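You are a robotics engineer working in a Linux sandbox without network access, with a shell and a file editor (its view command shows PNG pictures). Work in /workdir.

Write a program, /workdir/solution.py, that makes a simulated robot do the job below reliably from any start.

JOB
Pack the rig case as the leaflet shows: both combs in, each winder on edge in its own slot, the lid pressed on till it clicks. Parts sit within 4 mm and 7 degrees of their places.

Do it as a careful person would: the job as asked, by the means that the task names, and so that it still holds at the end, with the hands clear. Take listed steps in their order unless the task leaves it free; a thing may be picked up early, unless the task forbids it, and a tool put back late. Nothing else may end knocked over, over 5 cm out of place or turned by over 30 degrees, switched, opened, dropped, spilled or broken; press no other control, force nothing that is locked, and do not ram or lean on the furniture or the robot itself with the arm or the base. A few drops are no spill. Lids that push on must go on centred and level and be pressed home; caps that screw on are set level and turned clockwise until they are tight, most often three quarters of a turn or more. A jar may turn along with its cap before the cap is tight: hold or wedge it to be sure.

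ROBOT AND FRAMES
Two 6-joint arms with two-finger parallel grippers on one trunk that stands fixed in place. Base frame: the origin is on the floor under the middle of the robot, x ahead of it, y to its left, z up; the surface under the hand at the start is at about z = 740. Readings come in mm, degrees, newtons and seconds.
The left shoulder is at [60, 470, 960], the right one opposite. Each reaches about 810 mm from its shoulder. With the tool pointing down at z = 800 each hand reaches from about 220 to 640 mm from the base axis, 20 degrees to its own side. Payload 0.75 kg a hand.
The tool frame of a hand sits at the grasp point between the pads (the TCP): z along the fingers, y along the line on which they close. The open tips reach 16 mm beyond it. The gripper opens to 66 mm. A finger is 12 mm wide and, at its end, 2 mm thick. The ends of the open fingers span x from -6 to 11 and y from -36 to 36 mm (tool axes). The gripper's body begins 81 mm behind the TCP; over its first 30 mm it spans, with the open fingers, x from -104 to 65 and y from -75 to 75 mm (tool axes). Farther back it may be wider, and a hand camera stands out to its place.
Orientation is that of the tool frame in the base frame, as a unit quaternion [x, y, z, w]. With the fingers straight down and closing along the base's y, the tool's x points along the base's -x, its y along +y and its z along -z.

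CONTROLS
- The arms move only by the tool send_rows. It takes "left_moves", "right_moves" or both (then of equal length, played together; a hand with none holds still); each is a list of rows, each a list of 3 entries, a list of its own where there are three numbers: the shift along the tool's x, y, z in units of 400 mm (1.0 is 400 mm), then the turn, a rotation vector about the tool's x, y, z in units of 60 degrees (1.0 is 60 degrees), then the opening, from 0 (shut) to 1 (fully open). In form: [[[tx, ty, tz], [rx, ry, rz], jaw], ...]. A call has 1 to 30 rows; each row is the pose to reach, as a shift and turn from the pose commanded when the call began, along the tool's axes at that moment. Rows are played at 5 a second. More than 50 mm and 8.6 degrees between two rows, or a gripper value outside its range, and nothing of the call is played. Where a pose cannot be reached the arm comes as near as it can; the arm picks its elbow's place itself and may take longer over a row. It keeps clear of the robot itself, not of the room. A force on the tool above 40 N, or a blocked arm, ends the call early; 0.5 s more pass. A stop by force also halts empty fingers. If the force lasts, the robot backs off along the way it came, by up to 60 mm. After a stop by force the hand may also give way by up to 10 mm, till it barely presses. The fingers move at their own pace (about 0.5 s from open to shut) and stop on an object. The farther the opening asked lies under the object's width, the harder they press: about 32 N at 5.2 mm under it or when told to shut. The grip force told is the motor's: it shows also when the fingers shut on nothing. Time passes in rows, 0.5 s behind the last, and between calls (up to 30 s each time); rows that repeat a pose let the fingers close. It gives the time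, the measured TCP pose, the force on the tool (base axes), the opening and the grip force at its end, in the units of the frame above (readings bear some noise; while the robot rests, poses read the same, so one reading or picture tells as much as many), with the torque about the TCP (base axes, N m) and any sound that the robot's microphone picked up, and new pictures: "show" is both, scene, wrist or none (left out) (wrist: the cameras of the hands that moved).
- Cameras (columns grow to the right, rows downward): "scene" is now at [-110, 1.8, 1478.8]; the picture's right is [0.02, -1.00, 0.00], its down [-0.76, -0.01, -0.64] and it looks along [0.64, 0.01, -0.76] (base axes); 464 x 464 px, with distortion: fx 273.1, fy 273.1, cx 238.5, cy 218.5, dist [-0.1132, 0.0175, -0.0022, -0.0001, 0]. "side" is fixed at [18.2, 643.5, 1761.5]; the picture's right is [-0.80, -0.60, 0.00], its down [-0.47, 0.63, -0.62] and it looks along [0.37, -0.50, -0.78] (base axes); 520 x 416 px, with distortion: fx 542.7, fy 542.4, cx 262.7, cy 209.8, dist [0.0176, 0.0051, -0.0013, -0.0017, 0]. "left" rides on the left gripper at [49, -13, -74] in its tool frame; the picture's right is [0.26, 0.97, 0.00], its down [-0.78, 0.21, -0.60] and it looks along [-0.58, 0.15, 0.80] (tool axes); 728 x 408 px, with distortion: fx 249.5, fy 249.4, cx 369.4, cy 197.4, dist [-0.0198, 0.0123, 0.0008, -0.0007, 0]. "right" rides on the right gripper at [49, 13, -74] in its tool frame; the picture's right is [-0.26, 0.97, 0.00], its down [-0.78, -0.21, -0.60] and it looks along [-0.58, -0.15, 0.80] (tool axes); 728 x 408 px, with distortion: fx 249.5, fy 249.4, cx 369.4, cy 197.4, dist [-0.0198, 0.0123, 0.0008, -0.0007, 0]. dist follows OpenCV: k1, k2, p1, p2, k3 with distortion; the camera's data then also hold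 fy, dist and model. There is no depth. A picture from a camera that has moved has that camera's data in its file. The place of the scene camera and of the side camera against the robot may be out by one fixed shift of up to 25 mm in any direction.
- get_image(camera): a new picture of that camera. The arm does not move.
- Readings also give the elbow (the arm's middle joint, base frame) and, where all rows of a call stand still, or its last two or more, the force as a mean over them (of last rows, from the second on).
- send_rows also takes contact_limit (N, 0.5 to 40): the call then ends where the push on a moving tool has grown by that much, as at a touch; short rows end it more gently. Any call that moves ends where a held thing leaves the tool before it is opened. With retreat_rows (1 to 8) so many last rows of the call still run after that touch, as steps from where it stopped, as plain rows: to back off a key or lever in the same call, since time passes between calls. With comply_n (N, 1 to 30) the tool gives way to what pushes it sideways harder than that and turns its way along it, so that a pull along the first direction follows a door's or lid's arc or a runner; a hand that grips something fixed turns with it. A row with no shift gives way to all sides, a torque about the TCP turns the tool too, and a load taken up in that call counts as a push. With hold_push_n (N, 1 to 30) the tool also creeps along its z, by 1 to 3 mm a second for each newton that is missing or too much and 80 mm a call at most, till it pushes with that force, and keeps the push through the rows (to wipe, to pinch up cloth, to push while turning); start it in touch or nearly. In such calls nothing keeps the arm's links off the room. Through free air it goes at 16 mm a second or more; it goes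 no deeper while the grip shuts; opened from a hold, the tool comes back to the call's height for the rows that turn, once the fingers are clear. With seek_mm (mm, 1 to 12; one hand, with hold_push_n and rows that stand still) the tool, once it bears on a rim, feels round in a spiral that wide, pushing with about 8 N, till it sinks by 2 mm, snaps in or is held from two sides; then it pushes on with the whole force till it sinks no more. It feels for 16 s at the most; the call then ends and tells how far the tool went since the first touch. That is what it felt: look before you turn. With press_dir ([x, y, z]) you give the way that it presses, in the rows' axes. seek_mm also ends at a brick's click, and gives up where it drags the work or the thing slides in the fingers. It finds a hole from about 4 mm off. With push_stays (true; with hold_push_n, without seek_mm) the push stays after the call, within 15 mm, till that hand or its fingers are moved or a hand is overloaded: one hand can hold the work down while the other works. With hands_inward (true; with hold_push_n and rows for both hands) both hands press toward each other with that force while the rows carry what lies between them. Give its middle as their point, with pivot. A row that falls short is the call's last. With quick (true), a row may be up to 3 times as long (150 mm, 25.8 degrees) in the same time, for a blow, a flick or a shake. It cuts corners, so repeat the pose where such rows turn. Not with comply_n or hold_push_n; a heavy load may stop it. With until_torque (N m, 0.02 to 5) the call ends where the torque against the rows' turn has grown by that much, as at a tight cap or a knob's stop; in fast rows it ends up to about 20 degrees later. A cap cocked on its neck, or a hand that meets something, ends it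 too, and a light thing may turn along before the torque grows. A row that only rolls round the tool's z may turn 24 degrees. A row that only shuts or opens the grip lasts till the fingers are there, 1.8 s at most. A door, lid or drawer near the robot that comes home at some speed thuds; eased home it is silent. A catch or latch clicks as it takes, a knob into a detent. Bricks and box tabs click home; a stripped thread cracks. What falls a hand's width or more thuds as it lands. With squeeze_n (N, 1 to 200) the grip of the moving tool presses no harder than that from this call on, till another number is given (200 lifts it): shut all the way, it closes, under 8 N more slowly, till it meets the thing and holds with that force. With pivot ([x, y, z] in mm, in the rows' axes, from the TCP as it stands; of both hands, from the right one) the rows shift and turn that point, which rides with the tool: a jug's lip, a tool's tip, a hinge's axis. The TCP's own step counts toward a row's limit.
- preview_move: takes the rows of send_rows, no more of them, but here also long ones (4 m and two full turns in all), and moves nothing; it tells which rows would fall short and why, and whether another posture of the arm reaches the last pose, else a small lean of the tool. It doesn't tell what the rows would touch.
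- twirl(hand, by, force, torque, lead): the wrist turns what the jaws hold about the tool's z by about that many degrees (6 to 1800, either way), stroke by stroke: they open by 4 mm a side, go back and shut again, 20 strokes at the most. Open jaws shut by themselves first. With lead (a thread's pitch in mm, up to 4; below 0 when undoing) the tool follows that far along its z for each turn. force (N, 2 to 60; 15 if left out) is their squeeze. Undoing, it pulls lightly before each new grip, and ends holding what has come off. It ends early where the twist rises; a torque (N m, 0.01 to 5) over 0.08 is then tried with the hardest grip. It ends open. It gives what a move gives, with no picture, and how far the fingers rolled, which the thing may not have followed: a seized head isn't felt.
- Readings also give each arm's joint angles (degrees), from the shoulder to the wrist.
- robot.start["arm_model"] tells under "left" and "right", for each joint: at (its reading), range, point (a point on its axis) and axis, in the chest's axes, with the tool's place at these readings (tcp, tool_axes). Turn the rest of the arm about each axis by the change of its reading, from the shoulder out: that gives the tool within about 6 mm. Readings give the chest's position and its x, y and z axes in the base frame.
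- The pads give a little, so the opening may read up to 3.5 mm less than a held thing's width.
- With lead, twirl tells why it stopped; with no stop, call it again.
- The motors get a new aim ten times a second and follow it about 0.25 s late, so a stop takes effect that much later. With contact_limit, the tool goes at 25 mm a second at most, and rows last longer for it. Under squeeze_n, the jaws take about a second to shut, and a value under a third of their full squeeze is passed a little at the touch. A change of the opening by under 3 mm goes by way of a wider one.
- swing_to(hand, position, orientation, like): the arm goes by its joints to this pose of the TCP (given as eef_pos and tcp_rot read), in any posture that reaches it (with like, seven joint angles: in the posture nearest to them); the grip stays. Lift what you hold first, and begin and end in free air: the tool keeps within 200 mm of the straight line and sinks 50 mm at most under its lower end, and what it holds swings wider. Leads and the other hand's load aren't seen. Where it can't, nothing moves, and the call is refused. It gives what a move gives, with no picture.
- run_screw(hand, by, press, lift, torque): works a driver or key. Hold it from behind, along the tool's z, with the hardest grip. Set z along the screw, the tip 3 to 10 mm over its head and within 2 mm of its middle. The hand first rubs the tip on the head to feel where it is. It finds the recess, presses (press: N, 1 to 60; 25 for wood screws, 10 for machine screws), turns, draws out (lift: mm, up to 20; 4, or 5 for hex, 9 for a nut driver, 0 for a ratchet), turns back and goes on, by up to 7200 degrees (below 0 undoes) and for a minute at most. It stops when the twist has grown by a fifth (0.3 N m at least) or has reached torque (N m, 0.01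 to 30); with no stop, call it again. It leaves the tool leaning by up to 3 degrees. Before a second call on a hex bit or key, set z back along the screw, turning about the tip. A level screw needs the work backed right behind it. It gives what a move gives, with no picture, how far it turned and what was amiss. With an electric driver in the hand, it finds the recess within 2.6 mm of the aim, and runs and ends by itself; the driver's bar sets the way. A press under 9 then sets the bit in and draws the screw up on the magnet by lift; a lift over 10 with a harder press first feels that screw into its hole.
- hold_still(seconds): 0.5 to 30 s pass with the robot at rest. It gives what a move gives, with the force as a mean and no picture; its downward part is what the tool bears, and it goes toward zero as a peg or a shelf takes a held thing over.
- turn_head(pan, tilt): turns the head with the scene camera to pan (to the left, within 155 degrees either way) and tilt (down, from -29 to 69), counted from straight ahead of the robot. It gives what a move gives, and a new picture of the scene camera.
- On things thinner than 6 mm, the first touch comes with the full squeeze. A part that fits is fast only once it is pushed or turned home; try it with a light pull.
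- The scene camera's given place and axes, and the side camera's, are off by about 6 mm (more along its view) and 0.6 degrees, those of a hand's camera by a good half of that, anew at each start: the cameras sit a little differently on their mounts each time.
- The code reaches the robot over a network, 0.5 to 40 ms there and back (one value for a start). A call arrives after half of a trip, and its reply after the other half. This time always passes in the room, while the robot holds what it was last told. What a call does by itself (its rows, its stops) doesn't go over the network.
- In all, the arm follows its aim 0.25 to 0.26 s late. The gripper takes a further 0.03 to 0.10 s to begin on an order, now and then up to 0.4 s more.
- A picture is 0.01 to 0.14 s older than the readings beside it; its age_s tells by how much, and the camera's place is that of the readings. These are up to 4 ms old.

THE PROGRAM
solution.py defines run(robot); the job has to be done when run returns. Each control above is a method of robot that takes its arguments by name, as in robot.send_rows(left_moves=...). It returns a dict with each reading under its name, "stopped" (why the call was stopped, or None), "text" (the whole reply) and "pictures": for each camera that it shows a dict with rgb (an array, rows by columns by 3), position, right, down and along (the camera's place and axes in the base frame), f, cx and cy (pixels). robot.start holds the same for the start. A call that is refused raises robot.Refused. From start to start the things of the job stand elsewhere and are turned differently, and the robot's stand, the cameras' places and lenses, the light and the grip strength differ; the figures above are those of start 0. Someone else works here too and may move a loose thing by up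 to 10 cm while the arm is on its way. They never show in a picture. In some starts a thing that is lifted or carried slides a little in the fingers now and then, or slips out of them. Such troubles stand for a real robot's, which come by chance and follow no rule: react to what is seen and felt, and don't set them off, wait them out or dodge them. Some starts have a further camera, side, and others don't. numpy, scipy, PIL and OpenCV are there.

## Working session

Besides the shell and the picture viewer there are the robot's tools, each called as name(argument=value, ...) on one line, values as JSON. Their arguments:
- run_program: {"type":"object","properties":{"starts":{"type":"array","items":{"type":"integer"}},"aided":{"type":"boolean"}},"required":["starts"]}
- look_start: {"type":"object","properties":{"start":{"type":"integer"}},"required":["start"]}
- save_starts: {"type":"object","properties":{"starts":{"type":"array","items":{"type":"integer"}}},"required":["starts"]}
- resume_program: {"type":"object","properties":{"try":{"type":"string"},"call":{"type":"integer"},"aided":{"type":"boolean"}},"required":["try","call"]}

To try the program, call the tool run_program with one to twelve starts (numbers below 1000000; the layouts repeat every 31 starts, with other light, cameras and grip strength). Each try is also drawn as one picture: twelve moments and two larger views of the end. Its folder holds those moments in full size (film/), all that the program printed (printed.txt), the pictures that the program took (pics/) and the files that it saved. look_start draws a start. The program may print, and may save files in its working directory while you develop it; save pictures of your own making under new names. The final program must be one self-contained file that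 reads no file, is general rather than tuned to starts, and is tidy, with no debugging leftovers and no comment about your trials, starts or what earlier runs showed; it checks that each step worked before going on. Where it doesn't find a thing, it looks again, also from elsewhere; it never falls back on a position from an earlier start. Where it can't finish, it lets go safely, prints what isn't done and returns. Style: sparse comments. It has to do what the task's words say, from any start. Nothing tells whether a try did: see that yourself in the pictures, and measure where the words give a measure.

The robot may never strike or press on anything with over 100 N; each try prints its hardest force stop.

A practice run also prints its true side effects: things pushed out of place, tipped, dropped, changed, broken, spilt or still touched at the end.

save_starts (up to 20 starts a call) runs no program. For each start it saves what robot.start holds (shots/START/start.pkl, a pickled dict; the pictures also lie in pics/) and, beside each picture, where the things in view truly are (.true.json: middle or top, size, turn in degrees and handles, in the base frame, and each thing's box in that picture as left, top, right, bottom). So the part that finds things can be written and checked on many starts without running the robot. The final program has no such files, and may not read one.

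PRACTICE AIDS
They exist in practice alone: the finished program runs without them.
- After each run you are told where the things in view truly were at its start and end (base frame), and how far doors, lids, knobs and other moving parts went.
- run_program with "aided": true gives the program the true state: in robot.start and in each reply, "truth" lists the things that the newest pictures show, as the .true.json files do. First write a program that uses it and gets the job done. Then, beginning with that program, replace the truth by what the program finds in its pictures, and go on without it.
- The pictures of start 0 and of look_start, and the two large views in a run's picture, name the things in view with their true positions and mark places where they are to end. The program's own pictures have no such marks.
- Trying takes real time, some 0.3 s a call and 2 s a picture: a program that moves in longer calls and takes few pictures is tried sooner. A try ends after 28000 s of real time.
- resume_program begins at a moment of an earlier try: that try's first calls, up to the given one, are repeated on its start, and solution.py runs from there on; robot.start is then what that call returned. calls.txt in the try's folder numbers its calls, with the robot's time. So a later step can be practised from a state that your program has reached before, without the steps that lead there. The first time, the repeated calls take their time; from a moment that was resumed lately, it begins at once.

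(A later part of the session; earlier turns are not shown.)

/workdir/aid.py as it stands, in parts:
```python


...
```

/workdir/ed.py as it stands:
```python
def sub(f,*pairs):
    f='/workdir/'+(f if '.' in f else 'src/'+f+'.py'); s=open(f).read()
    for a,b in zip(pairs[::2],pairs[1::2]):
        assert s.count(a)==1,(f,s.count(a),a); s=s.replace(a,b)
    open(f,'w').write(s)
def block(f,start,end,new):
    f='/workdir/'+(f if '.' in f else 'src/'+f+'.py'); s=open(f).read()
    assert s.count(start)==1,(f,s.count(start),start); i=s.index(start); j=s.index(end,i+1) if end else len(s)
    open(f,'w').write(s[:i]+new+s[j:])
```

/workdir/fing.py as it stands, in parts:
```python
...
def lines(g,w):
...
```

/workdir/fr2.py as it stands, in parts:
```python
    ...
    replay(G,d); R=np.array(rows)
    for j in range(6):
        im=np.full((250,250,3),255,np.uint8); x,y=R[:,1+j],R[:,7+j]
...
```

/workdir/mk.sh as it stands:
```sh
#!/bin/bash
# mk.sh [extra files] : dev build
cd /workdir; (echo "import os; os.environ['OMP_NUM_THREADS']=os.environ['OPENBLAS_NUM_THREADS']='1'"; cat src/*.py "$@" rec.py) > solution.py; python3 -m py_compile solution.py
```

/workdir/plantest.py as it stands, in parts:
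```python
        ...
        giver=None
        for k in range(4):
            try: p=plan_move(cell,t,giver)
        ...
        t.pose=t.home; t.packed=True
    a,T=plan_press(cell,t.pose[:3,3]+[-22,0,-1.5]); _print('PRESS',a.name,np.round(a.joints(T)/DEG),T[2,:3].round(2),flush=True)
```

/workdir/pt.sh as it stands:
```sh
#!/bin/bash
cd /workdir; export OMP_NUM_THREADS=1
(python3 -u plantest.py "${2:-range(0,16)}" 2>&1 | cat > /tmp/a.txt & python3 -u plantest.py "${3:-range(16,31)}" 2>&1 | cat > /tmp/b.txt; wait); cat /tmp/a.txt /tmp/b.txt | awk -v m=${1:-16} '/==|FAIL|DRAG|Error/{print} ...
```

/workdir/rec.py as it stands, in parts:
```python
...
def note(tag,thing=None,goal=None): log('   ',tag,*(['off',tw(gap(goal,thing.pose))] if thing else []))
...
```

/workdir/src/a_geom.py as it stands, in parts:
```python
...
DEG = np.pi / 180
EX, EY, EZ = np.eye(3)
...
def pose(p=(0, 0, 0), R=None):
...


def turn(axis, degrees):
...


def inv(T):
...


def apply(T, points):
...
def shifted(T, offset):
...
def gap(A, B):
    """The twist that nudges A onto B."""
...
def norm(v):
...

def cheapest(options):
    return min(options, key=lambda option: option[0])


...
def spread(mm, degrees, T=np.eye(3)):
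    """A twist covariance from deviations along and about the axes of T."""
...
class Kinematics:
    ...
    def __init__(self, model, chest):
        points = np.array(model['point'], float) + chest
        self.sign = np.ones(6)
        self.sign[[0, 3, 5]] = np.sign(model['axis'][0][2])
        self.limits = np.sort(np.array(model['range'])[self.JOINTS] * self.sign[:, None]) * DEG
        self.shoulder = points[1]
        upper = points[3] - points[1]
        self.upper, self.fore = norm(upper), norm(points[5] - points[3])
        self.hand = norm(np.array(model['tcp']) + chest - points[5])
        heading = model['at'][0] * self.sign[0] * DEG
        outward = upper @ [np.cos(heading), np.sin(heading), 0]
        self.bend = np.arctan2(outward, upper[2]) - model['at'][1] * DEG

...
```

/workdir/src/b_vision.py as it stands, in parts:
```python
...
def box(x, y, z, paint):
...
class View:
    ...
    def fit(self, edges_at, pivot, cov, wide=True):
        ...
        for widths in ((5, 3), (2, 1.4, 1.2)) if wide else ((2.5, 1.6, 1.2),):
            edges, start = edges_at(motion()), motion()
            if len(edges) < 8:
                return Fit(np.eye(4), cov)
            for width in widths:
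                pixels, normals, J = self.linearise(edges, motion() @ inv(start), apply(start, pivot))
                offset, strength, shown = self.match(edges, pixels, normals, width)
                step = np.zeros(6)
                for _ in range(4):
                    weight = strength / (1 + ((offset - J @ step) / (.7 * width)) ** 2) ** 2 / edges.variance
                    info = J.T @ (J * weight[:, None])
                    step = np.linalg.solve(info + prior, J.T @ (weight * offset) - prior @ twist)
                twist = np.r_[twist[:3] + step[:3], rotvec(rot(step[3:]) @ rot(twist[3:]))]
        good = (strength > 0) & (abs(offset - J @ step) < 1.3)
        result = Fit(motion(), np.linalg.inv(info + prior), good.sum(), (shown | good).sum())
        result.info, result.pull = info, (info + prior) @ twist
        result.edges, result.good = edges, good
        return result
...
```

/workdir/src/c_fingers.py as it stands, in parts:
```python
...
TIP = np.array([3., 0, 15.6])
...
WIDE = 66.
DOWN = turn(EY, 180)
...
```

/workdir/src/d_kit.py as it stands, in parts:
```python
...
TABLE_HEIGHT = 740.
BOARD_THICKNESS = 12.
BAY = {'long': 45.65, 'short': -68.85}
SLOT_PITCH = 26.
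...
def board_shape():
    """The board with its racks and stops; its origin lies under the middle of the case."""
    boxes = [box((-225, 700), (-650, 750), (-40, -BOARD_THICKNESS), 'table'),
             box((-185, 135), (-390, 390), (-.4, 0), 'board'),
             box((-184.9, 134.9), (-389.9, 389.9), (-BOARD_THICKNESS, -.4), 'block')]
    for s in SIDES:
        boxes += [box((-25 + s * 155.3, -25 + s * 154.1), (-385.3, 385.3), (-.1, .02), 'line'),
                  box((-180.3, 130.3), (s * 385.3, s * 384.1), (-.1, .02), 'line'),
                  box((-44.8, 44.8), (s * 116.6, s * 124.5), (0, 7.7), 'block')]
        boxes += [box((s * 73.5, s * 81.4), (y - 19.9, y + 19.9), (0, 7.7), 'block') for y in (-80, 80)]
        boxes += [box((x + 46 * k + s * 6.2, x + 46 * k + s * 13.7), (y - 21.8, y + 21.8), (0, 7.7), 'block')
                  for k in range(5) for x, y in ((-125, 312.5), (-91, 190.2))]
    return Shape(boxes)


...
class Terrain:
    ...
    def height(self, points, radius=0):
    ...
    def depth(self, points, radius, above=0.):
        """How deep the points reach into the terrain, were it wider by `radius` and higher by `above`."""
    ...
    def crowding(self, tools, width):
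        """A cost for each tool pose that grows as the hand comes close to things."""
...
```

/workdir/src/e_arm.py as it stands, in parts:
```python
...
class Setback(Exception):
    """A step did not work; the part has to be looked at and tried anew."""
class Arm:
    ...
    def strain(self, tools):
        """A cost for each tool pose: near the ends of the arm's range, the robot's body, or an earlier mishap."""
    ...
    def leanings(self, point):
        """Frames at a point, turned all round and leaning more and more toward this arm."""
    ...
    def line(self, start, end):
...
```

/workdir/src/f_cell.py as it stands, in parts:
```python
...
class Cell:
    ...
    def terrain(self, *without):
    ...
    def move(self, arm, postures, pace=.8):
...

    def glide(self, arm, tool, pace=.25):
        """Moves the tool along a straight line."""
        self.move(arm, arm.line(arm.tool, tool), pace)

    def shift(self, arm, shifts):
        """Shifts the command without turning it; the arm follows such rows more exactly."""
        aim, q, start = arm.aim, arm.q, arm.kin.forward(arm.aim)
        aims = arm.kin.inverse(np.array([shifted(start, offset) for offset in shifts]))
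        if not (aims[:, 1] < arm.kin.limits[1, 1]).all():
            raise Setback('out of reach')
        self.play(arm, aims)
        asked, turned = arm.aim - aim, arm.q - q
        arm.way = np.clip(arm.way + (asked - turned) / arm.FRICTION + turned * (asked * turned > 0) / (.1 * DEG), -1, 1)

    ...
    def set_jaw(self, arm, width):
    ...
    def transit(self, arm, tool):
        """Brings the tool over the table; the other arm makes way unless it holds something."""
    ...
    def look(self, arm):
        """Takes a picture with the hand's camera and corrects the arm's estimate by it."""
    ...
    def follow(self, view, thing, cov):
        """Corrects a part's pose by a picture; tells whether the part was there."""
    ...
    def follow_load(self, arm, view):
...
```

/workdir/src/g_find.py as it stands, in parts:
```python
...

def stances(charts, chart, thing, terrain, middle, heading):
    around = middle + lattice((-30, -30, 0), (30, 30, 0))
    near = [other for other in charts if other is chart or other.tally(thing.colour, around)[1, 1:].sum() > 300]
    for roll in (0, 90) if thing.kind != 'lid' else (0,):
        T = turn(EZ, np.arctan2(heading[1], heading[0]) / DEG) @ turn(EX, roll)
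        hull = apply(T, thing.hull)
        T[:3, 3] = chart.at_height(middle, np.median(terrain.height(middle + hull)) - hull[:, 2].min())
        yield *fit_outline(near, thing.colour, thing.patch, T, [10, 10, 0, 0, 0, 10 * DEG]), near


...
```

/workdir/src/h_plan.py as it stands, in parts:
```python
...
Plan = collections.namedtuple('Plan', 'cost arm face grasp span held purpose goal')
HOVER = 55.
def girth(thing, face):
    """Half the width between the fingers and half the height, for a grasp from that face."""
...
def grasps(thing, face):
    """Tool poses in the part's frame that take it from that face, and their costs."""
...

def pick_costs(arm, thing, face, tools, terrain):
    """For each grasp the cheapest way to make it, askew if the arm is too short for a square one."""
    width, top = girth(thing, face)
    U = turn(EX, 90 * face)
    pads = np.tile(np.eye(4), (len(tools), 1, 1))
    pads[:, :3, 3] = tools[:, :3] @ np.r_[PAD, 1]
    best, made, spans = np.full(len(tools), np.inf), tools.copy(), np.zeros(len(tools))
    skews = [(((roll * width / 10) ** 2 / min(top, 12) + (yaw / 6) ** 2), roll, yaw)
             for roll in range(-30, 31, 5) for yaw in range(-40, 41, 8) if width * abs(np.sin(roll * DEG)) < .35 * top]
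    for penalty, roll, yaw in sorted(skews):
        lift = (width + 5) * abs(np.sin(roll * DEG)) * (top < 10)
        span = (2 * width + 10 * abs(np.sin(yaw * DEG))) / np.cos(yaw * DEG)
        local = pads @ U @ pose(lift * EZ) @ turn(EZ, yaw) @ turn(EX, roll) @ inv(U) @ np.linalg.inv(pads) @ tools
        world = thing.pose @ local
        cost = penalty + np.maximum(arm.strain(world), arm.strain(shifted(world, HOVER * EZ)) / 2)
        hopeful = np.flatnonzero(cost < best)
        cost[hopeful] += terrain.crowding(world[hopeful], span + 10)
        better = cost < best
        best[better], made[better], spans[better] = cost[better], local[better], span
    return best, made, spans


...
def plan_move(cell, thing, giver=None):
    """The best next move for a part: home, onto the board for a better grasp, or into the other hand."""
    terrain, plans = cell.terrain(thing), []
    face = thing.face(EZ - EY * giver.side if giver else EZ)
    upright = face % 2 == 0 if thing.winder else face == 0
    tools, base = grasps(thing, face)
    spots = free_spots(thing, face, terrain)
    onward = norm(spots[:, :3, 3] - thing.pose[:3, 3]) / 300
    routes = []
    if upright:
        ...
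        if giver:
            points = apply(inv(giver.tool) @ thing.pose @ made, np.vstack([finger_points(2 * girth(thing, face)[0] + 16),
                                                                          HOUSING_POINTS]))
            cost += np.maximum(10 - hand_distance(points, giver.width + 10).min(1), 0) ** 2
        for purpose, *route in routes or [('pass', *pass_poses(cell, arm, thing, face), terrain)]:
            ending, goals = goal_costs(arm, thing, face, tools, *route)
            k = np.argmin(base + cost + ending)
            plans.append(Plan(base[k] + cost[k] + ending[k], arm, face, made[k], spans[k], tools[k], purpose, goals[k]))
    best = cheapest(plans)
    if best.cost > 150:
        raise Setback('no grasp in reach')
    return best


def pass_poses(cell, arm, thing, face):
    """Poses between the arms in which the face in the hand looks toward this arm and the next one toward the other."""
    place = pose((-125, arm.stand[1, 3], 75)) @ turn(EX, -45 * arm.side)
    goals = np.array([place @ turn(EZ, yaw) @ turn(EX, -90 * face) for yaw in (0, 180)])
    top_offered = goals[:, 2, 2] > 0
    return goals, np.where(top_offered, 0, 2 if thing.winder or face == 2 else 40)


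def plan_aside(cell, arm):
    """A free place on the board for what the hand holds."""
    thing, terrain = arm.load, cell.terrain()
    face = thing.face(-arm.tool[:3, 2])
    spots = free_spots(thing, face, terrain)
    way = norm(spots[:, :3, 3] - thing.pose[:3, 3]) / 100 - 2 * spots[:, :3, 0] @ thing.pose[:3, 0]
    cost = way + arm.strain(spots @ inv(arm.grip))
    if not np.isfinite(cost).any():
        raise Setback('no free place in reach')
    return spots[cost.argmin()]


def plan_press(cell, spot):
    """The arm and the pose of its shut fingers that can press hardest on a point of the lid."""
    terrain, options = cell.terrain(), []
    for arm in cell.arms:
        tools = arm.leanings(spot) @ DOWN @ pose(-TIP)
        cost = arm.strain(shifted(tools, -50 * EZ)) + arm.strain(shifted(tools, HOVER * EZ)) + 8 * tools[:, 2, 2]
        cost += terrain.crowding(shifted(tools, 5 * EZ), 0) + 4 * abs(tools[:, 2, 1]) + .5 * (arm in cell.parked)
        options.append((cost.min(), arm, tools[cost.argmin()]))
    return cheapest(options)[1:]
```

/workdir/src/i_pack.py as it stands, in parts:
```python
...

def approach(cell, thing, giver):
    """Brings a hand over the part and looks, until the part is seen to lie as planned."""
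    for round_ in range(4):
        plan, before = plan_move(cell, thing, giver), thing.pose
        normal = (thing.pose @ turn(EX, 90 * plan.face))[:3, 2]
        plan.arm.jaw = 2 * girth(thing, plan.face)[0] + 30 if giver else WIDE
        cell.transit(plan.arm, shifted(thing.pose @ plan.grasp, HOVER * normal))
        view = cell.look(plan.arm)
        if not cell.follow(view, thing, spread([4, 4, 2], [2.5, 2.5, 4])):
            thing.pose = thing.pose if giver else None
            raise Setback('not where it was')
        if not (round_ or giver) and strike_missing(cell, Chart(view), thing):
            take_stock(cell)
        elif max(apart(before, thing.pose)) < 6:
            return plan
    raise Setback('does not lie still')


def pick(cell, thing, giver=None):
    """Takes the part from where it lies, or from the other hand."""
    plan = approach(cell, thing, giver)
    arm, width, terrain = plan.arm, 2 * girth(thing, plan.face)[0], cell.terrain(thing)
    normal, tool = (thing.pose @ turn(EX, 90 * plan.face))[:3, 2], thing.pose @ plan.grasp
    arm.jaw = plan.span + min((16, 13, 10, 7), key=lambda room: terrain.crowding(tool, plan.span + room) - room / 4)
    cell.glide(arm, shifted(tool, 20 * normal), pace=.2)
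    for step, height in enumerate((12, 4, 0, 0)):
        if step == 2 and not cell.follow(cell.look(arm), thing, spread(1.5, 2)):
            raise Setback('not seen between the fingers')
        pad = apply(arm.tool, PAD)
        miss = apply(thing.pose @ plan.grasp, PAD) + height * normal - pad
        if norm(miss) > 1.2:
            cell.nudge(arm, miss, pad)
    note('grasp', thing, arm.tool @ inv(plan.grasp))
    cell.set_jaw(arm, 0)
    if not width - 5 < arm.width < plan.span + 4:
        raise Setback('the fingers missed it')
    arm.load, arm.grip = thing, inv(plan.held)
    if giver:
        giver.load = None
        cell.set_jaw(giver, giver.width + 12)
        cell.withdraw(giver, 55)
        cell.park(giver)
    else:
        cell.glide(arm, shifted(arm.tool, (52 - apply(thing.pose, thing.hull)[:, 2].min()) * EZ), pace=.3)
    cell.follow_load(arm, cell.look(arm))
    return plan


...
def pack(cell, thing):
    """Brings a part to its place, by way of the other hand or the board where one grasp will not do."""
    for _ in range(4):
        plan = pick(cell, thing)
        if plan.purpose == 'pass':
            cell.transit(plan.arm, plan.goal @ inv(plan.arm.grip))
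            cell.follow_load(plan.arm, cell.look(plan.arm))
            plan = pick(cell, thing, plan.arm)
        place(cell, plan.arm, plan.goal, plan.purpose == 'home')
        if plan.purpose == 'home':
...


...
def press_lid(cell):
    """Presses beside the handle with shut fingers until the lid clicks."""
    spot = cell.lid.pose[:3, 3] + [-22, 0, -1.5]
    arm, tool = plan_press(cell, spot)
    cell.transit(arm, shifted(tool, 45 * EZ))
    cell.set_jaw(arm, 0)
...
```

```bash
cd /workdir && export OMP_NUM_THREADS=1 && cat > /tmp/e.py <<'E'
from ed import *
sub('h_plan',"""    best = cheapest(plans)
    if best.cost > 150:""","""    if not giver and girth(thing, face)[1] < 10 and cheapest(plans).cost > 20:
        plans += drag_plans(cell, thing, face, terrain)
    best = cheapest(plans)
    if best.cost > 150:""","""home, onto the board for a better grasp, or into the other hand.""","""home, or first onto the board, into the other hand, or along the table.""",
"place = pose((-125, arm.stand[1, 3], 75)) @","place = pose((*apply(arm.stand, 390 * EX)[:2], 85)) @",
'''def plan_aside(''','''def drag_plans(cell, thing, face, terrain):
    """Ways to slide a flat part under a fingertip to where it can be grasped."""
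    (tools, base), top = grasps(thing, face), girth(thing, face)[1]
    level = turn(EZ, heading(thing.pose[:3, 0])) @ turn(EX, -90 * face)
    core = apply(thing.pose, thing.hull * (1 - 2 / thing.half))
    for dx, dy in itertools.product((-25, -12, -8, 0, 10, 20, 35), (0, -40, 40, -100, 100, -170, 170, -250, 250)):
        goal = shifted(level, thing.pose[:3, 3] + (dx, dy, 0))
        ground = terrain.height(apply(goal, thing.hull))
        goal[2, 3] = ground.max() + top
        offset = gap(thing.pose, goal)[:3]
        free = terrain.depth(core + np.linspace(0, (dx, dy, 0), 30)[:, None], 0).max() < terrain.depth(core, 0) + 1
        if free and np.ptp(ground) < 1 and TABLE_EDGE + 13 < goal[0, 3] < 205 and abs(goal[1, 3]) < 410 - thing.half[0]:
            cost = min((pick_costs(arm, thing, goal, face, tools, terrain)[0] + base).min() for arm in cell.arms)
            ahead = thing.pose[:3, 0] * thing.half[0] * np.clip(offset @ thing.pose[:3, 0] / 300, -.35, .35)
            effort, arm, tool = plan_touch(cell, terrain, thing.pose[:3, 3] + ahead + top * EZ, -10 * EZ, offset - 10 * EZ)
            grasp = inv(thing.pose) @ tool
            yield Plan(8 + norm(offset) / 50 + cost + effort / 2, arm, face, grasp, 0, grasp, 'drag', goal)


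def plan_aside(''',"def pick_costs(arm, thing, face,","def pick_costs(arm, thing, T, face,","world = thing.pose @ local","world = T @ local","pick_costs(arm, thing, face, tools, terrain)\n","pick_costs(arm, thing, thing.pose, face, tools, terrain)\n")
block('h_plan',"def plan_press(",None,'''def plan_touch(cell, terrain, spot, *ways):
    """The cost, the arm and the pose of its shut fingers on a point, from where they can push these ways."""
    options = []
    for arm in cell.arms:
        tools = arm.leanings(spot) @ DOWN @ pose(-TIP)
        tools[:, :3, 3] += tools[:, :3, 0] * np.clip(30 * tools[:, 2, :1], -5, 5)
        cost = sum(arm.strain(shifted(tools, way)) for way in (HOVER * EZ, *ways)) + 8 * (1 + tools[:, 2, 2])
        cost += terrain.crowding(shifted(tools, 2 * EZ), 0) + 4 * abs(tools[:, 2, 1]) + .5 * (arm in cell.parked)
        options.append((cost.min(), arm, tools[cost.argmin()]))
    return cheapest(options)
''')
sub('a_geom','''def cheapest(''','''def heading(direction):
    return np.arctan2(direction[1], direction[0]) / DEG


def cheapest(''',"""        heading = model['at'][0] * self.sign[0] * DEG
        outward = upper @ [np.cos(heading), np.sin(heading), 0]
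""","""        outward = upper @ turn(EZ, model['at'][0] * self.sign[0])[:3, 0]
""")
sub('g_find',"terrain, middle, heading):","terrain, middle, direction):","turn(EZ, np.arctan2(heading[1], heading[0]) / DEG)","turn(EZ, heading(direction))")
sub('d_kit',"BOARD_THICKNESS = 12.\n","TABLE_EDGE = -225.\nBOARD_THICKNESS = 12.\n","box((-225, 700)","box((TABLE_EDGE, 700)")
sub('i_pack',"def approach(cell, thing, giver):","def approach(cell, thing, giver=None):",'''def pick(cell, thing, giver=None):
    """Takes the part from where it lies, or from the other hand."""
    plan = approach(cell, thing, giver)
''','''def drag(cell, thing, plan):
    arm, tool, offset = plan.arm, thing.pose @ plan.grasp, gap(thing.pose, plan.goal)[:3]
    cell.set_jaw(arm, 0)
    cell.glide(arm, shifted(tool, 12 * EZ), pace=.2)
    note('touch', thing, arm.tool @ inv(plan.grasp))
    cell.glide(arm, *(shifted(tool, way) for way in (-10 * EZ, offset - 10 * EZ, offset + 50 * EZ)), pace=.12)
    thing.pose, arm.jaw = plan.goal, WIDE
    if not cell.follow(cell.look(arm), thing, spread([6, 6, 2], [3, 3, 6])):
        thing.pose = None
        raise Setback('did not slide as meant')
    note('dragged', thing, plan.goal)


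def pick(cell, thing, plan, giver=None):
    """Takes the part from where it lies, or from the other hand."""
''',"""        plan = pick(cell, thing)
""","""        plan = approach(cell, thing)
        if plan.purpose == 'drag':
            drag(cell, thing, plan)
            continue
        pick(cell, thing, plan)
""","""            cell.transit(plan.arm, plan.goal @ inv(plan.arm.grip))
            cell.follow_load(plan.arm, cell.look(plan.arm))
            plan = pick(cell, thing, plan.arm)
""","""            giver = plan.arm
            cell.transit(giver, plan.goal @ inv(giver.grip))
            cell.follow_load(giver, cell.look(giver))
            plan = approach(cell, thing, giver)
            pick(cell, thing, plan, giver)
""","""    cell.follow_load(arm, cell.look(arm))
    return plan
""","""    cell.follow_load(arm, cell.look(arm))
""","    for _ in range(4):\n        plan = app","    for _ in range(6):\n        plan = app",
"""    arm, tool = plan_press(cell, spot)
""","""    _, arm, tool = plan_touch(cell, cell.terrain(), spot, -50 * EZ)
""","[-22, 0, -1.5]","[-22, 0, 0]")
block('f_cell',"    def glide(","    def shift(",'''    def glide(self, arm, *tools, pace=.25):
        """Moves the tool through these poses along straight lines."""
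        self.move(arm, [q for a, b in zip((arm.tool, *tools), tools) for q in arm.line(a, b)], pace)

''')
sub('plantest.py',"    a,T=plan_press(cell,t.pose[:3,3]+[-22,0,-1.5]); ","    _,a,T=plan_touch(cell,cell.terrain(),t.pose[:3,3]+[-22,0,0],-50*EZ); ","range(4):","range(6):")
E
PYTHONPATH=. python3 /tmp/e.py; ./mk.sh; sed -i 's/==|FAIL|DRAG|Error/==|FAIL|Error/; s/ s\/goal.\*\/\// s\/lean.*\/\//' pt.sh; time ./pt.sh 9 "(2,3,6,11,23)" "(24,26,27,28)"
```

```text
== 2 [ 507. -155.  752.]
 comb at [-196. 45. 3.] right home cost 15.55 face 0 pad [-13. 0. 5.5] pitch 40.0 skew [-5. 0.3 -8. ] goal [0. 45.6 12.5] 
 comb at [123. 29. 8.] right home cost 11.71 face 0 pad [-13. 0. 1.5] pitch 40.0 skew [-0. 0. -16.] goal [0. -68.8 12.5] 
 long orange at [145. 212. 3.] left aside cost 20.86 face 0 pad [-24. 0. 8.] pitch 40.0 skew [20. 1.4 7.9] goal [-130. 120. 15.] 
 short green at [93. 190. 15.] left aside cost 10.58 face 0 pad [-12. 0. 8.] pitch 40.0 skew [10. 0.7 8. ] goal [-130. 180. 15.] 
 short blue at [163. 351. -1.] left drag cost 74.47 face 1 pad [-1. -0.4 11.4] pitch -40.83 skew [0. 0. 0.] goal [173. 351. -7.5] 
 short blue at [173. 351. -7.5] left pass cost 68.71 face 1 pad [-12. 0. 3.8] pitch 40.0 skew [4.8 -1.7 -40. ] goal [-117. 155. 85.] 
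 short blue at [-117. 155. 85.] right home cost 12.26 face 2 pad [-24. 0. 8.] pitch 40.0 skew [-10. 0. -0.] goal [-52. -68.8 22. ] 
== 3 [507.  45. 752.]
 short yellow at [-207. -37. -7.] right pass cost 14.76 face 3 pad [24. -0. 2.9] pitch 16.0 skew [0. 0. 0.] goal [-117. -45. 85.] 
 short green at [160. 61. -7.] left drag cost 36.9 face 1 pad [-13.4 0.2 11.4] pitch -39.26 skew [0. 0. 0.] goal [170. 231. -7.5] 
 short green at [170. 231. -7.5] left drag cost 29.87 face 1 pad [-3.1 2.2 10.7] pitch 18.35 skew [0. 0. 0.] goal [170. 271. -7.5] 
 short green at [170. 271. -7.5] left pass cost 20.62 face 1 pad [-24. 0. 3.6] pitch 32.0 skew [0. 0. 24.] goal [-117. -45. 85.] 
== 6 [ 507. -105.  752.]
 short yellow at [172. 331. -1.] left pass cost 26.19 face 1 pad [0. 0. 3.8] pitch 40.0 skew [-0. -0. -24.] goal [-117. 105. 85.] 
 short blue at [155. 253. -7.] left drag cost 20.54 face 3 pad [12.8 -1.8 11.3] pitch -29.74 skew [0. 0. 0.] goal [175. 353. -7.5] 
 short blue at [175. 353. -7.5] left pass cost 9.89 face 3 pad [24. -0. 3.6] pitch 32.0 skew [0. -0. 16.] goal [-117. 105. 85.] 
== 11 [457. -55. 752.]
 comb at [-143. 106. 8.] left home cost 14.77 face 0 pad [39. 0. 1.5] pitch 16.0 skew [-0. -0. 8.] goal [0. 45.6 12.5] 
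 short red at [-67. 55. 85.] right home cost 15.34 face 0 pad [-24. 0. 8.] pitch 40.0 skew [-10. 0. 0.] goal [26. -68.8 22. ] 
== 23 [507.  -5. 752.]
 long yellow at [-200. 88. -7.] left drag cost 41.52 face 3 pad [-22.6 -0. 9.4] pitch -0.0 skew [0. 0. 0.] goal [-208. 338. -7.5] 
 long yellow at [-208. 338. -7.5] left pass cost 32.5 face 3 pad [-48. 0. 1.8] pitch -0.0 skew [0. 0. 32.] goal [-117. 5. 85.] 
== 24 [507. -55. 752.]
 short green at [148. 97. 3.] left aside cost 24.3 face 0 pad [24. 0. 8.] pitch 40.0 skew [-25. -1.7 7.9] goal [-115. 90. 15.] 
 short blue at [162. 303. -7.] left pass cost 40.42 face 3 pad [24. -0. 3.6] pitch 32.0 skew [-4.9 -1. 24. ] goal [-117. 55. 85.] 
== 26 [ 507. -155.  752.]
 short green at [123. 183. 15.] left aside cost 20.4 face 0 pad [-24. 0. 8.] pitch 40.0 skew [20. 1.4 7.9] goal [-130. 180. 15.] 
 short blue at [157. -27. -7.] right pass cost 68.48 face 3 pad [-24. 0. 3.6] pitch 32.0 skew [-5. 0.7 -16. ] goal [-117. 155. 85.] 
== 27 [557.  -5. 752.]
 long green at [-79. 312. 15.] left home cost 12.18 face 0 pad [36. 0. 8.] pitch 40.0 skew [0. 0. 0.] goal [51.2 45.6 22. ] 
 long orange at [-167. 5. 85.] right aside cost 10.24 face 2 pad [12. -0. 8.] pitch 8.0 skew [0. 0. 0.] goal [-145. 0. 15.] 
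 short yellow at [24. 152. 15.] left aside cost 11.98 face 0 pad [0. 0. 8.] pitch 16.0 skew [0. 0. 0.] goal [-115. 90. 15.] 
 short red at [-203. 71. -7.] left drag cost 23.12 face 1 pad [-0. -0. 9.4] pitch -0.0 skew [0. 0. 0.] goal [-211. 71. -7.5] 
 short red at [-211. 71. -7.5] left pass cost 14.96 face 1 pad [-24. 0. 2.9] pitch 16.0 skew [0. 0. 0.] goal [-167. 5. 85.] 
 short blue at [132. 95. 15.] left home cost 43.15 face 0 pad [24. 0. 12.] pitch 40.0 skew [-29.6 -6.3 23.4] goal [-52.3 -68.8 22. ] 
== 28 [507.  -5. 752.]
 long orange at [159. 243. -7.] left drag cost 20.44 face 3 pad [7.6 -1.7 11.3] pitch -30.0 skew [0. 0. 0.] goal [179. 283. -7.5] 
 long orange at [179. 283. -7.5] left pass cost 13.21 face 3 pad [36. -0. 3.6] pitch 32.0 skew [0. -0. 16.] goal [-117. 5. 85.] 
 short orange at [-210. 205. -7.] left pass cost 21.64 face 3 pad [24. 0. 1.8] pitch -0.0 skew [5. -0. -0.] goal [-117. 5. 85.] 
real	1m24.573s
user	2m22.873s
sys	0m4.538s
```

```bash
cd /workdir && ls && wc -l src/*.py && cat mk.sh && cat src/a_geom.py src/e_arm.py
```

```text
G.json
__pycache__
aid.py
bun.py
bun2.py
dev.py
ds
dsl.py
ed.py
exp.py
fing.py
fitlid.py
fr.py
fr2.py
kerr.pkl
kerr.py
kerr2.py
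lag.pkl
lagdata.py
lagfit.py
lg.sh
mk.sh
mkds.py
mkds2.py
mkfol.py
mklid.py
pic.py
pics
plantest.py
probe_lib.py
pt.sh
rec.py
replay.py
runs
see.py
shots
solution.py
src
src_old
start0
tab.py
tab.txt
tb.py
tch.py
tconf.py
tconf2.py
tf.py
tfol.py
tfol2.py
tg.py
tl.py
tl2.py
tleaf.py
tlid.py
tmap.py
tprev.py
v
  170 src/a_geom.py
  348 src/b_vision.py
   52 src/c_fingers.py
  151 src/d_kit.py
  186 src/e_arm.py
  214 src/f_cell.py
  275 src/g_find.py
  163 src/h_plan.py
  184 src/i_pack.py
  103 src/j_run.py
 1846 total
#!/bin/bash
# mk.sh [extra files] : dev build
cd /workdir; (echo "import os; os.environ['OMP_NUM_THREADS']=os.environ['OPENBLAS_NUM_THREADS']='1'"; cat src/*.py "$@" rec.py) > solution.py; python3 -m py_compile solution.py
import collections
import contextlib
import copy
import itertools

import cv2
import numpy as np
from scipy import ndimage, optimize
from scipy.spatial.transform import Rotation

DEG = np.pi / 180
EX, EY, EZ = np.eye(3)
SIDES = (-1, 1)


# ---------------------------------------------------------------- geometry

def rot(vector):
    return cv2.Rodrigues(np.asarray(vector, float))[0]


def rotvec(R):
    return Rotation.from_matrix(R[:3, :3]).as_rotvec()


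def pose(p=(0, 0, 0), R=None):
    T = np.eye(4)
    T[:3, 3] = p
    if R is not None:
        T[:3, :3] = R
    return T


def turn(axis, degrees):
    return pose(R=rot(np.asarray(axis) * degrees * DEG))


def inv(T):
    return pose(-T[:3, :3].T @ T[:3, 3], T[:3, :3].T)


def apply(T, points):
    if T.ndim > 2:
        return points @ np.swapaxes(T[..., :3, :3], -1, -2) + T[..., None, :3, 3]
    return np.asarray(points) @ T[:3, :3].T + T[:3, 3]


def shifted(T, offset):
    return pose(offset) @ T


def about(point, T):
    return pose(point) @ T @ pose(-np.asarray(point))


def nudged(T, twist):
    """T shifted by twist[:3] and turned about its own origin by twist[3:], in outer axes."""
    return pose(T[:3, 3] + twist[:3], rot(twist[3:]) @ T[:3, :3])


def gap(A, B):
    """The twist that nudges A onto B."""
    return np.r_[B[:3, 3] - A[:3, 3], rotvec(B[:3, :3] @ A[:3, :3].T)]


def norm(v):
    return np.linalg.norm(v, axis=-1)


def unit(v):
    return v / np.maximum(norm(v), 1e-9)[..., None]


def apart(A, B):
    """The distance in mm and the angle in degrees between two poses."""
    twist = gap(A, B)
    return norm(twist[:3]), norm(twist[3:]) / DEG


def heading(direction):
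    return np.arctan2(direction[1], direction[0]) / DEG


def cheapest(options):
    return min(options, key=lambda option: option[0])


def lattice(lo, hi, step=np.inf):
    """Points that fill a box, no farther apart than `step`; by default just its corners."""
    counts = np.maximum(np.ceil((np.asarray(hi) - lo) / step), 1).astype(int) + 1
    return np.stack(np.meshgrid(*map(np.linspace, lo, hi, counts), indexing='ij'), -1).reshape(-1, len(lo))


def disc(radius):
    return cv2.getStructuringElement(cv2.MORPH_ELLIPSE, (2 * radius + 1,) * 2)


def lever(offset):
    """Maps a twist about one point to the same motion about a point `offset` away."""
    M = np.eye(6)
    M[:3, 3:] = np.cross(np.eye(3), offset).T
    return M


def twice(T):
    return np.kron(np.eye(2), T[:3, :3])


def spread(mm, degrees, T=np.eye(3)):
    """A twist covariance from deviations along and about the axes of T."""
    deviations = np.r_[np.broadcast_to(mm, 3), np.broadcast_to(degrees, 3) * DEG]
    return twice(T) @ np.diag(deviations ** 2) @ twice(T).T


class Kinematics:
    """A turret, shoulder and elbow with a spherical wrist; the turret angle counts to the left."""

    JOINTS = [0, 1, 3, 4, 5, 6]

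    def __init__(self, model, chest):
        points = np.array(model['point'], float) + chest
        self.sign = np.ones(6)
        self.sign[[0, 3, 5]] = np.sign(model['axis'][0][2])
        self.limits = np.sort(np.array(model['range'])[self.JOINTS] * self.sign[:, None]) * DEG
        self.shoulder = points[1]
        upper = points[3] - points[1]
        self.upper, self.fore = norm(upper), norm(points[5] - points[3])
        self.hand = norm(np.array(model['tcp']) + chest - points[5])
        outward = upper @ turn(EZ, model['at'][0] * self.sign[0])[:3, 0]
        self.bend = np.arctan2(outward, upper[2]) - model['at'][1] * DEG

    def angles(self, reading):
        return np.array(reading)[self.JOINTS] * self.sign * DEG

    def chain(self, q):
        """The tool's pose, with a point on each joint's axis and the axes."""
        R0 = rot(EZ * q[0])
        elbow = self.shoulder + R0 @ rot(EY * (q[1] + self.bend)) @ EZ * self.upper
        R2 = R0 @ rot(EY * (q[1] + q[2]))
        wrist = elbow + R2[:, 2] * self.fore
        R3 = R2 @ rot(EZ * q[3])
        R = R3 @ rot(EY * q[4]) @ rot(EZ * q[5])
        points = np.array([self.shoulder, self.shoulder, elbow, wrist, wrist, wrist])
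        axes = np.array([EZ, R0[:, 1], R0[:, 1], R2[:, 2], R3[:, 1], R[:, 2]])
        return pose(wrist + R[:, 2] * self.hand, R), points, axes

    def forward(self, q):
        return self.chain(q)[0]

    def jacobian(self, q):
        T, points, axes = self.chain(q)
        return np.vstack([np.cross(axes, T[:3, 3] - points).T, axes.T])

    def inverse(self, T):
        """Joint angles for a pose or a stack of poses; NaN where the arm is too short."""
        R = T[..., :3, :3]
        w = T[..., :3, 3] - R[..., 2] * self.hand - self.shoulder
        a, b, d = self.upper, self.fore, norm(w)
        with np.errstate(invalid='ignore'):
            q0 = np.arctan2(w[..., 1], w[..., 0])
            slope = np.arccos(w[..., 2] / d)
            q1 = slope - np.arccos((a * a + d * d - b * b) / (2 * a * d)) - self.bend
            q12 = slope + np.arccos((b * b + d * d - a * a) / (2 * b * d))
        c0, s0, c, s = np.cos(q0), np.sin(q0), np.cos(q12), np.sin(q12)
        rows = [[c0 * c, s0 * c, -s], [-s0, c0, 0 * c], [c0 * s, s0 * s, c]]
        W = np.moveaxis(np.array(rows), (0, 1), (-2, -1)) @ R
        q3 = np.arctan2(W[..., 1, 2], W[..., 0, 2])
        q4 = np.arccos(np.clip(W[..., 2, 2], -1, 1))
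        q5 = np.arctan2(W[..., 2, 1], -W[..., 2, 0])
        return np.stack([q0, q1, q12 - q1, q3, q4, q5], -1)


# ---------------------------------------------------------------- an arm

class Setback(Exception):
    """A step did not work; the part has to be looked at and tried anew."""


class Arm:
    """One arm: its readings, its last command, and a running estimate of where its tool truly is.

    The estimate's state is a shift (3), joint offsets (6), a twist of the tool (6) and a local rest (6)."""

    BODY_FRONT = 162.
    LOCAL = spread(.7, .15)
    JITTER = spread(.15, .05)
    SAG = np.array([0, 0, .25, 0, .05, 0]) * DEG
    FRICTION = np.array([.13, 1.3, .38, .14, .24, .22]) * DEG
    BOUNDS = np.array([[-120, -60, 26, -115, 13, -170], [120, 69, 160, 115, 120, 170]]) * DEG
    COMFORT = np.array([[-100, -40, 48, -85, 28, -160], [100, 61, 140, 85, 108, 160]]) * DEG

    def __init__(self, start, name):
        self.name = name
        self.side = 1 if name == 'left' else -1
        self.kin = Kinematics(start['arm_model'][name], np.array(start['chest position'], float))
        self.read(start)
        self.aim, self.jaw, self.in_step = self.q.copy(), WIDE, False
        self.way = np.zeros(6)
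        self.trim = np.zeros((2, 6))
        self.stand = np.eye(4)
        self.forget()
        self.mount = self.told_mount = inv(self.kin.forward(self.q)) @ View(start['pictures'][name]).pose
        self.mount_share, self.calibrated = 0., False
        self.load = self.grip = None
        self.mishaps = []

    def forget(self):
        deviations = np.r_[[15, 15, 5], np.array([1, .8, 1, 2, 2, 2]) * DEG, [.5] * 3, [.25 * DEG] * 3, np.zeros(6)]
        self.state, self.cov, self.anchor = np.zeros(21), np.diag(deviations ** 2), self.q.copy()
        self.cov[15:, 15:] = self.LOCAL

    def read(self, reply):
        q = self.kin.angles(reply[self.name + '_joint angles'])
        told = pose(reply[self.name + '_eef_pos'], Rotation.from_quat(reply[self.name + '_tcp_rot']).as_matrix())
        J, rounding = self.kin.jacobian(q), (.04 * DEG) ** 2
        rest = gap(self.kin.forward(q), told)
        self.q = q + rounding * J.T @ np.linalg.solve(rounding * J @ J.T + spread(.07, .05), rest)
        self.width = reply[self.name + '_grip_width']
        self.force = np.array(reply[self.name + '_ft_force'])

    def memory(self, q):
        return np.exp(-norm((q - self.anchor) * [1, 1, 1, .5, .5, .3]) / (120 * DEG))

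    def tool_at(self, q):
        x = self.state
        T = self.stand @ self.kin.forward(q + x[3:9]) @ pose(x[9:12], rot(x[12:15]))
        return nudged(shifted(T, x[:3]), x[15:] * self.memory(q))

    @property
    def tool(self):
        return self.tool_at(self.q)

    def rough_joints(self, tools):
        x = self.state
        return self.kin.inverse(inv(self.stand) @ pose(-x[:3]) @ tools @ inv(pose(x[9:12], rot(x[12:15])))) - x[3:9]

    def joints(self, tool):
        """The readings at which the tool truly has this pose."""
        q = self.rough_joints(tool)
        if not np.isnan(q).any():
            q = self.rough_joints(nudged(tool, -self.state[15:] * self.memory(q)))
        if not ((q > self.BOUNDS[0] - 6 * DEG) & (q < self.BOUNDS[1] + 4 * DEG)).all():
            raise Setback('out of reach')
        return q

    def strain(self, tools):
        """A cost for each tool pose: near the ends of the arm's range, the robot's body, or an earlier mishap."""
        q = self.rough_joints(tools)
        used = np.nan_to_num((q[..., None, :] - self.COMFORT) / (self.BOUNDS - self.COMFORT), nan=2).clip(0)
        room = apply(inv(self.stand) @ tools, HAND_CORNERS)[..., 0].min(-1) - self.BODY_FRONT
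        cost = np.where(used < 1, 4 * used ** 2, np.inf).sum((-1, -2))
        cost += np.where(room > 0, 10 * (1 - room / 20).clip(0) ** 2, np.inf)
        return cost + sum(3 * np.exp(-(norm(np.nan_to_num(q) - mishap) / (20 * DEG)) ** 2) for mishap in self.mishaps)

    def leanings(self, point):
        """Frames at a point, turned all round and leaning more and more toward this arm."""
        sideways = unit(np.cross(point - apply(self.stand, self.kin.shoulder), EZ))
        return np.array([pose(point) @ turn(sideways, lean) @ turn(EZ, yaw)
                         for lean in range(0, 61, 10) for yaw in range(0, 360, 20)])

    def camera_prior(self, doubt):
        """Brings the estimate to the present posture; gives the camera's pose, its sensitivity and its covariance."""
        keep = self.memory(self.q)
        fade = np.r_[np.ones(15), np.full(6, keep)]
        self.state, self.cov, self.anchor = self.state * fade, self.cov * np.outer(fade, fade), self.q.copy()
        self.cov[15:, 15:] += (1 - keep ** 2 + doubt) * self.LOCAL
        tool, J = self.tool, self.kin.jacobian(self.q + self.state[3:9])
        camera = tool @ self.mount
        L = lever(camera[:3, 3] - tool[:3, 3])
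        H = L @ np.c_[np.eye(6, 3), twice(self.stand) @ J, twice(tool), np.eye(6)]
        return camera, H, H @ self.cov @ H.T + L @ self.JITTER @ L.T

    def absorb(self, H, prior, fit):
        """Takes in a fit of the camera against the fixed scene."""
        blend = self.cov @ H.T @ np.linalg.inv(np.eye(6) + fit.info @ prior)
        self.state = self.state - blend @ fit.pull
        cov = self.cov - blend @ fit.info @ H @ self.cov
        self.cov = (cov + cov.T) / 2

    def find_mount(self, view):
        """Places the camera on the hand by the outline of the fingers, if this picture shows it best so far."""
        view.pose = self.told_mount
        fit = view.fit(finger_edges(self.width).moved, view.pose[:3, 3], spread([2.8, 2.8, 4.8], .25, view.pose))
        if fit.share > max(self.mount_share, .6):
            mount = inv(fit.motion) @ view.pose
            if norm(gap(mount, self.mount)) > 1:
                self.forget()
            self.mount, self.mount_share = mount, fit.share

    def lag(self, q, way):
        """How far the joints rest from their command after last turning `way` (-1 to 1 each)."""
        lag = self.SAG - way * self.FRICTION + (1 - way) / 2 * self.trim[0] + (1 + way) / 2 * self.trim[1]
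        reach = self.kin.upper * np.sin(q[1] + self.kin.bend) + self.kin.fore * np.sin(q[1] + q[2])
        lag[1] += .003 * DEG * reach
        return lag

    def astray(self, aim):
        """Whether the joints rest farther from a command than sag, friction and the push on the tool explain."""
        excess = (abs(self.q - aim - self.lag(self.q, np.zeros(6))) - self.FRICTION).clip(0)
        return norm(excess) > (3 + .1 * abs(self.force[2])) * DEG

    def aims(self, path):
        """Commands, a row each, that make the readings follow a path in spite of sag and friction."""
        aims, before = [self.aim], self.q
        for q in path:
            self.way = np.clip(self.way + (q - before) / (self.FRICTION * .04 + .015 * DEG), -1, 1)
            aim = np.clip(q - self.lag(q, self.way), *(self.kin.limits + [.3 * DEG, -.3 * DEG]).T)
            aims += list(np.linspace(aims[-1], aim, int(self.strides(aims[-1], aim)) + 2)[1:])
            before = q
        return aims[1:]

    def shift_for(self, offset, point):
        """The shift of the command that moves a point of the hand by `offset`, given the joints' play."""
        J, offset = self.kin.jacobian(self.aim), offset @ self.stand[:3, :3]
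        effect = (lever((point - self.tool[:3, 3]) @ self.stand[:3, :3]) @ J)[:3]
        extra = lattice((-4, -4, -4), (4, 4, 2), (.25, .25, 1))
        lead = self.way * self.FRICTION + (offset + extra) @ np.linalg.inv(J)[:, :3].T
        miss = (lead - np.clip(lead, -self.FRICTION, self.FRICTION)) @ effect.T - offset
        return offset + extra[np.argmin(miss ** 2 @ [1, 1, .15] + extra ** 2 @ [.015, .015, .03])]

    def learn_lag(self, before, gain):
        turned = (self.q - before) * self.way
        surprise = np.clip(self.q - self.aim - self.lag(self.q, self.way), -.6 * DEG, .6 * DEG)
        for j in np.flatnonzero((abs(self.way) > .8) & (turned > -.05 * DEG)):
            k = int(self.way[j] > 0)
            self.trim[k, j] = np.clip(self.trim[k, j] + gain * surprise[j], -DEG, DEG)

    def rows(self, aims):
        start = inv(self.kin.forward(self.aim))
        steps = [start @ self.kin.forward(q) for q in aims]
        return [[np.round(T[:3, 3] / 400, 7).tolist(), np.round(rotvec(T) / (60 * DEG), 7).tolist(), self.jaw / WIDE]
                for T in steps]

    def strides(self, a, b):
        """The length of a move between two postures, in longest rows."""
        twist = self.kin.jacobian((a + b) / 2) @ (b - a)
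        return max(norm(twist[:3]) / 48, norm(twist[3:]) / (8.3 * DEG), abs(b - a).max() / (12 * DEG))

    def paced(self, postures, pace):
        """A path from here through the postures at up to `pace` strides a row, easing in and out."""
        postures = np.array([self.q, *postures])
        marks = np.cumsum([0] + [self.strides(a, b) + 1e-6 for a, b in zip(postures, postures[1:])])
        count = np.arange(1, marks[-1] / pace + 3)
        speed = np.minimum(np.minimum(count, count[::-1]) / 3, 1)
        at = np.cumsum(speed) / speed.sum() * marks[-1]
        return list(np.transpose([np.interp(at, marks, joint) for joint in postures.T]))

    def line(self, start, end):
        twist = gap(start, end)
        steps = int(norm(twist[:3]) / 6 + norm(twist[3:]) / (3 * DEG)) + 1
        return [self.joints(nudged(start, twist * (k + 1) / steps)) for k in range(steps)]

    def outline(self):
        """Points of the hand and of its load, in the tool's frame."""
        load = [apply(self.grip, self.load.hull)] if self.load else []
        return np.vstack([finger_points(self.width), HOUSING_POINTS, *load])
```

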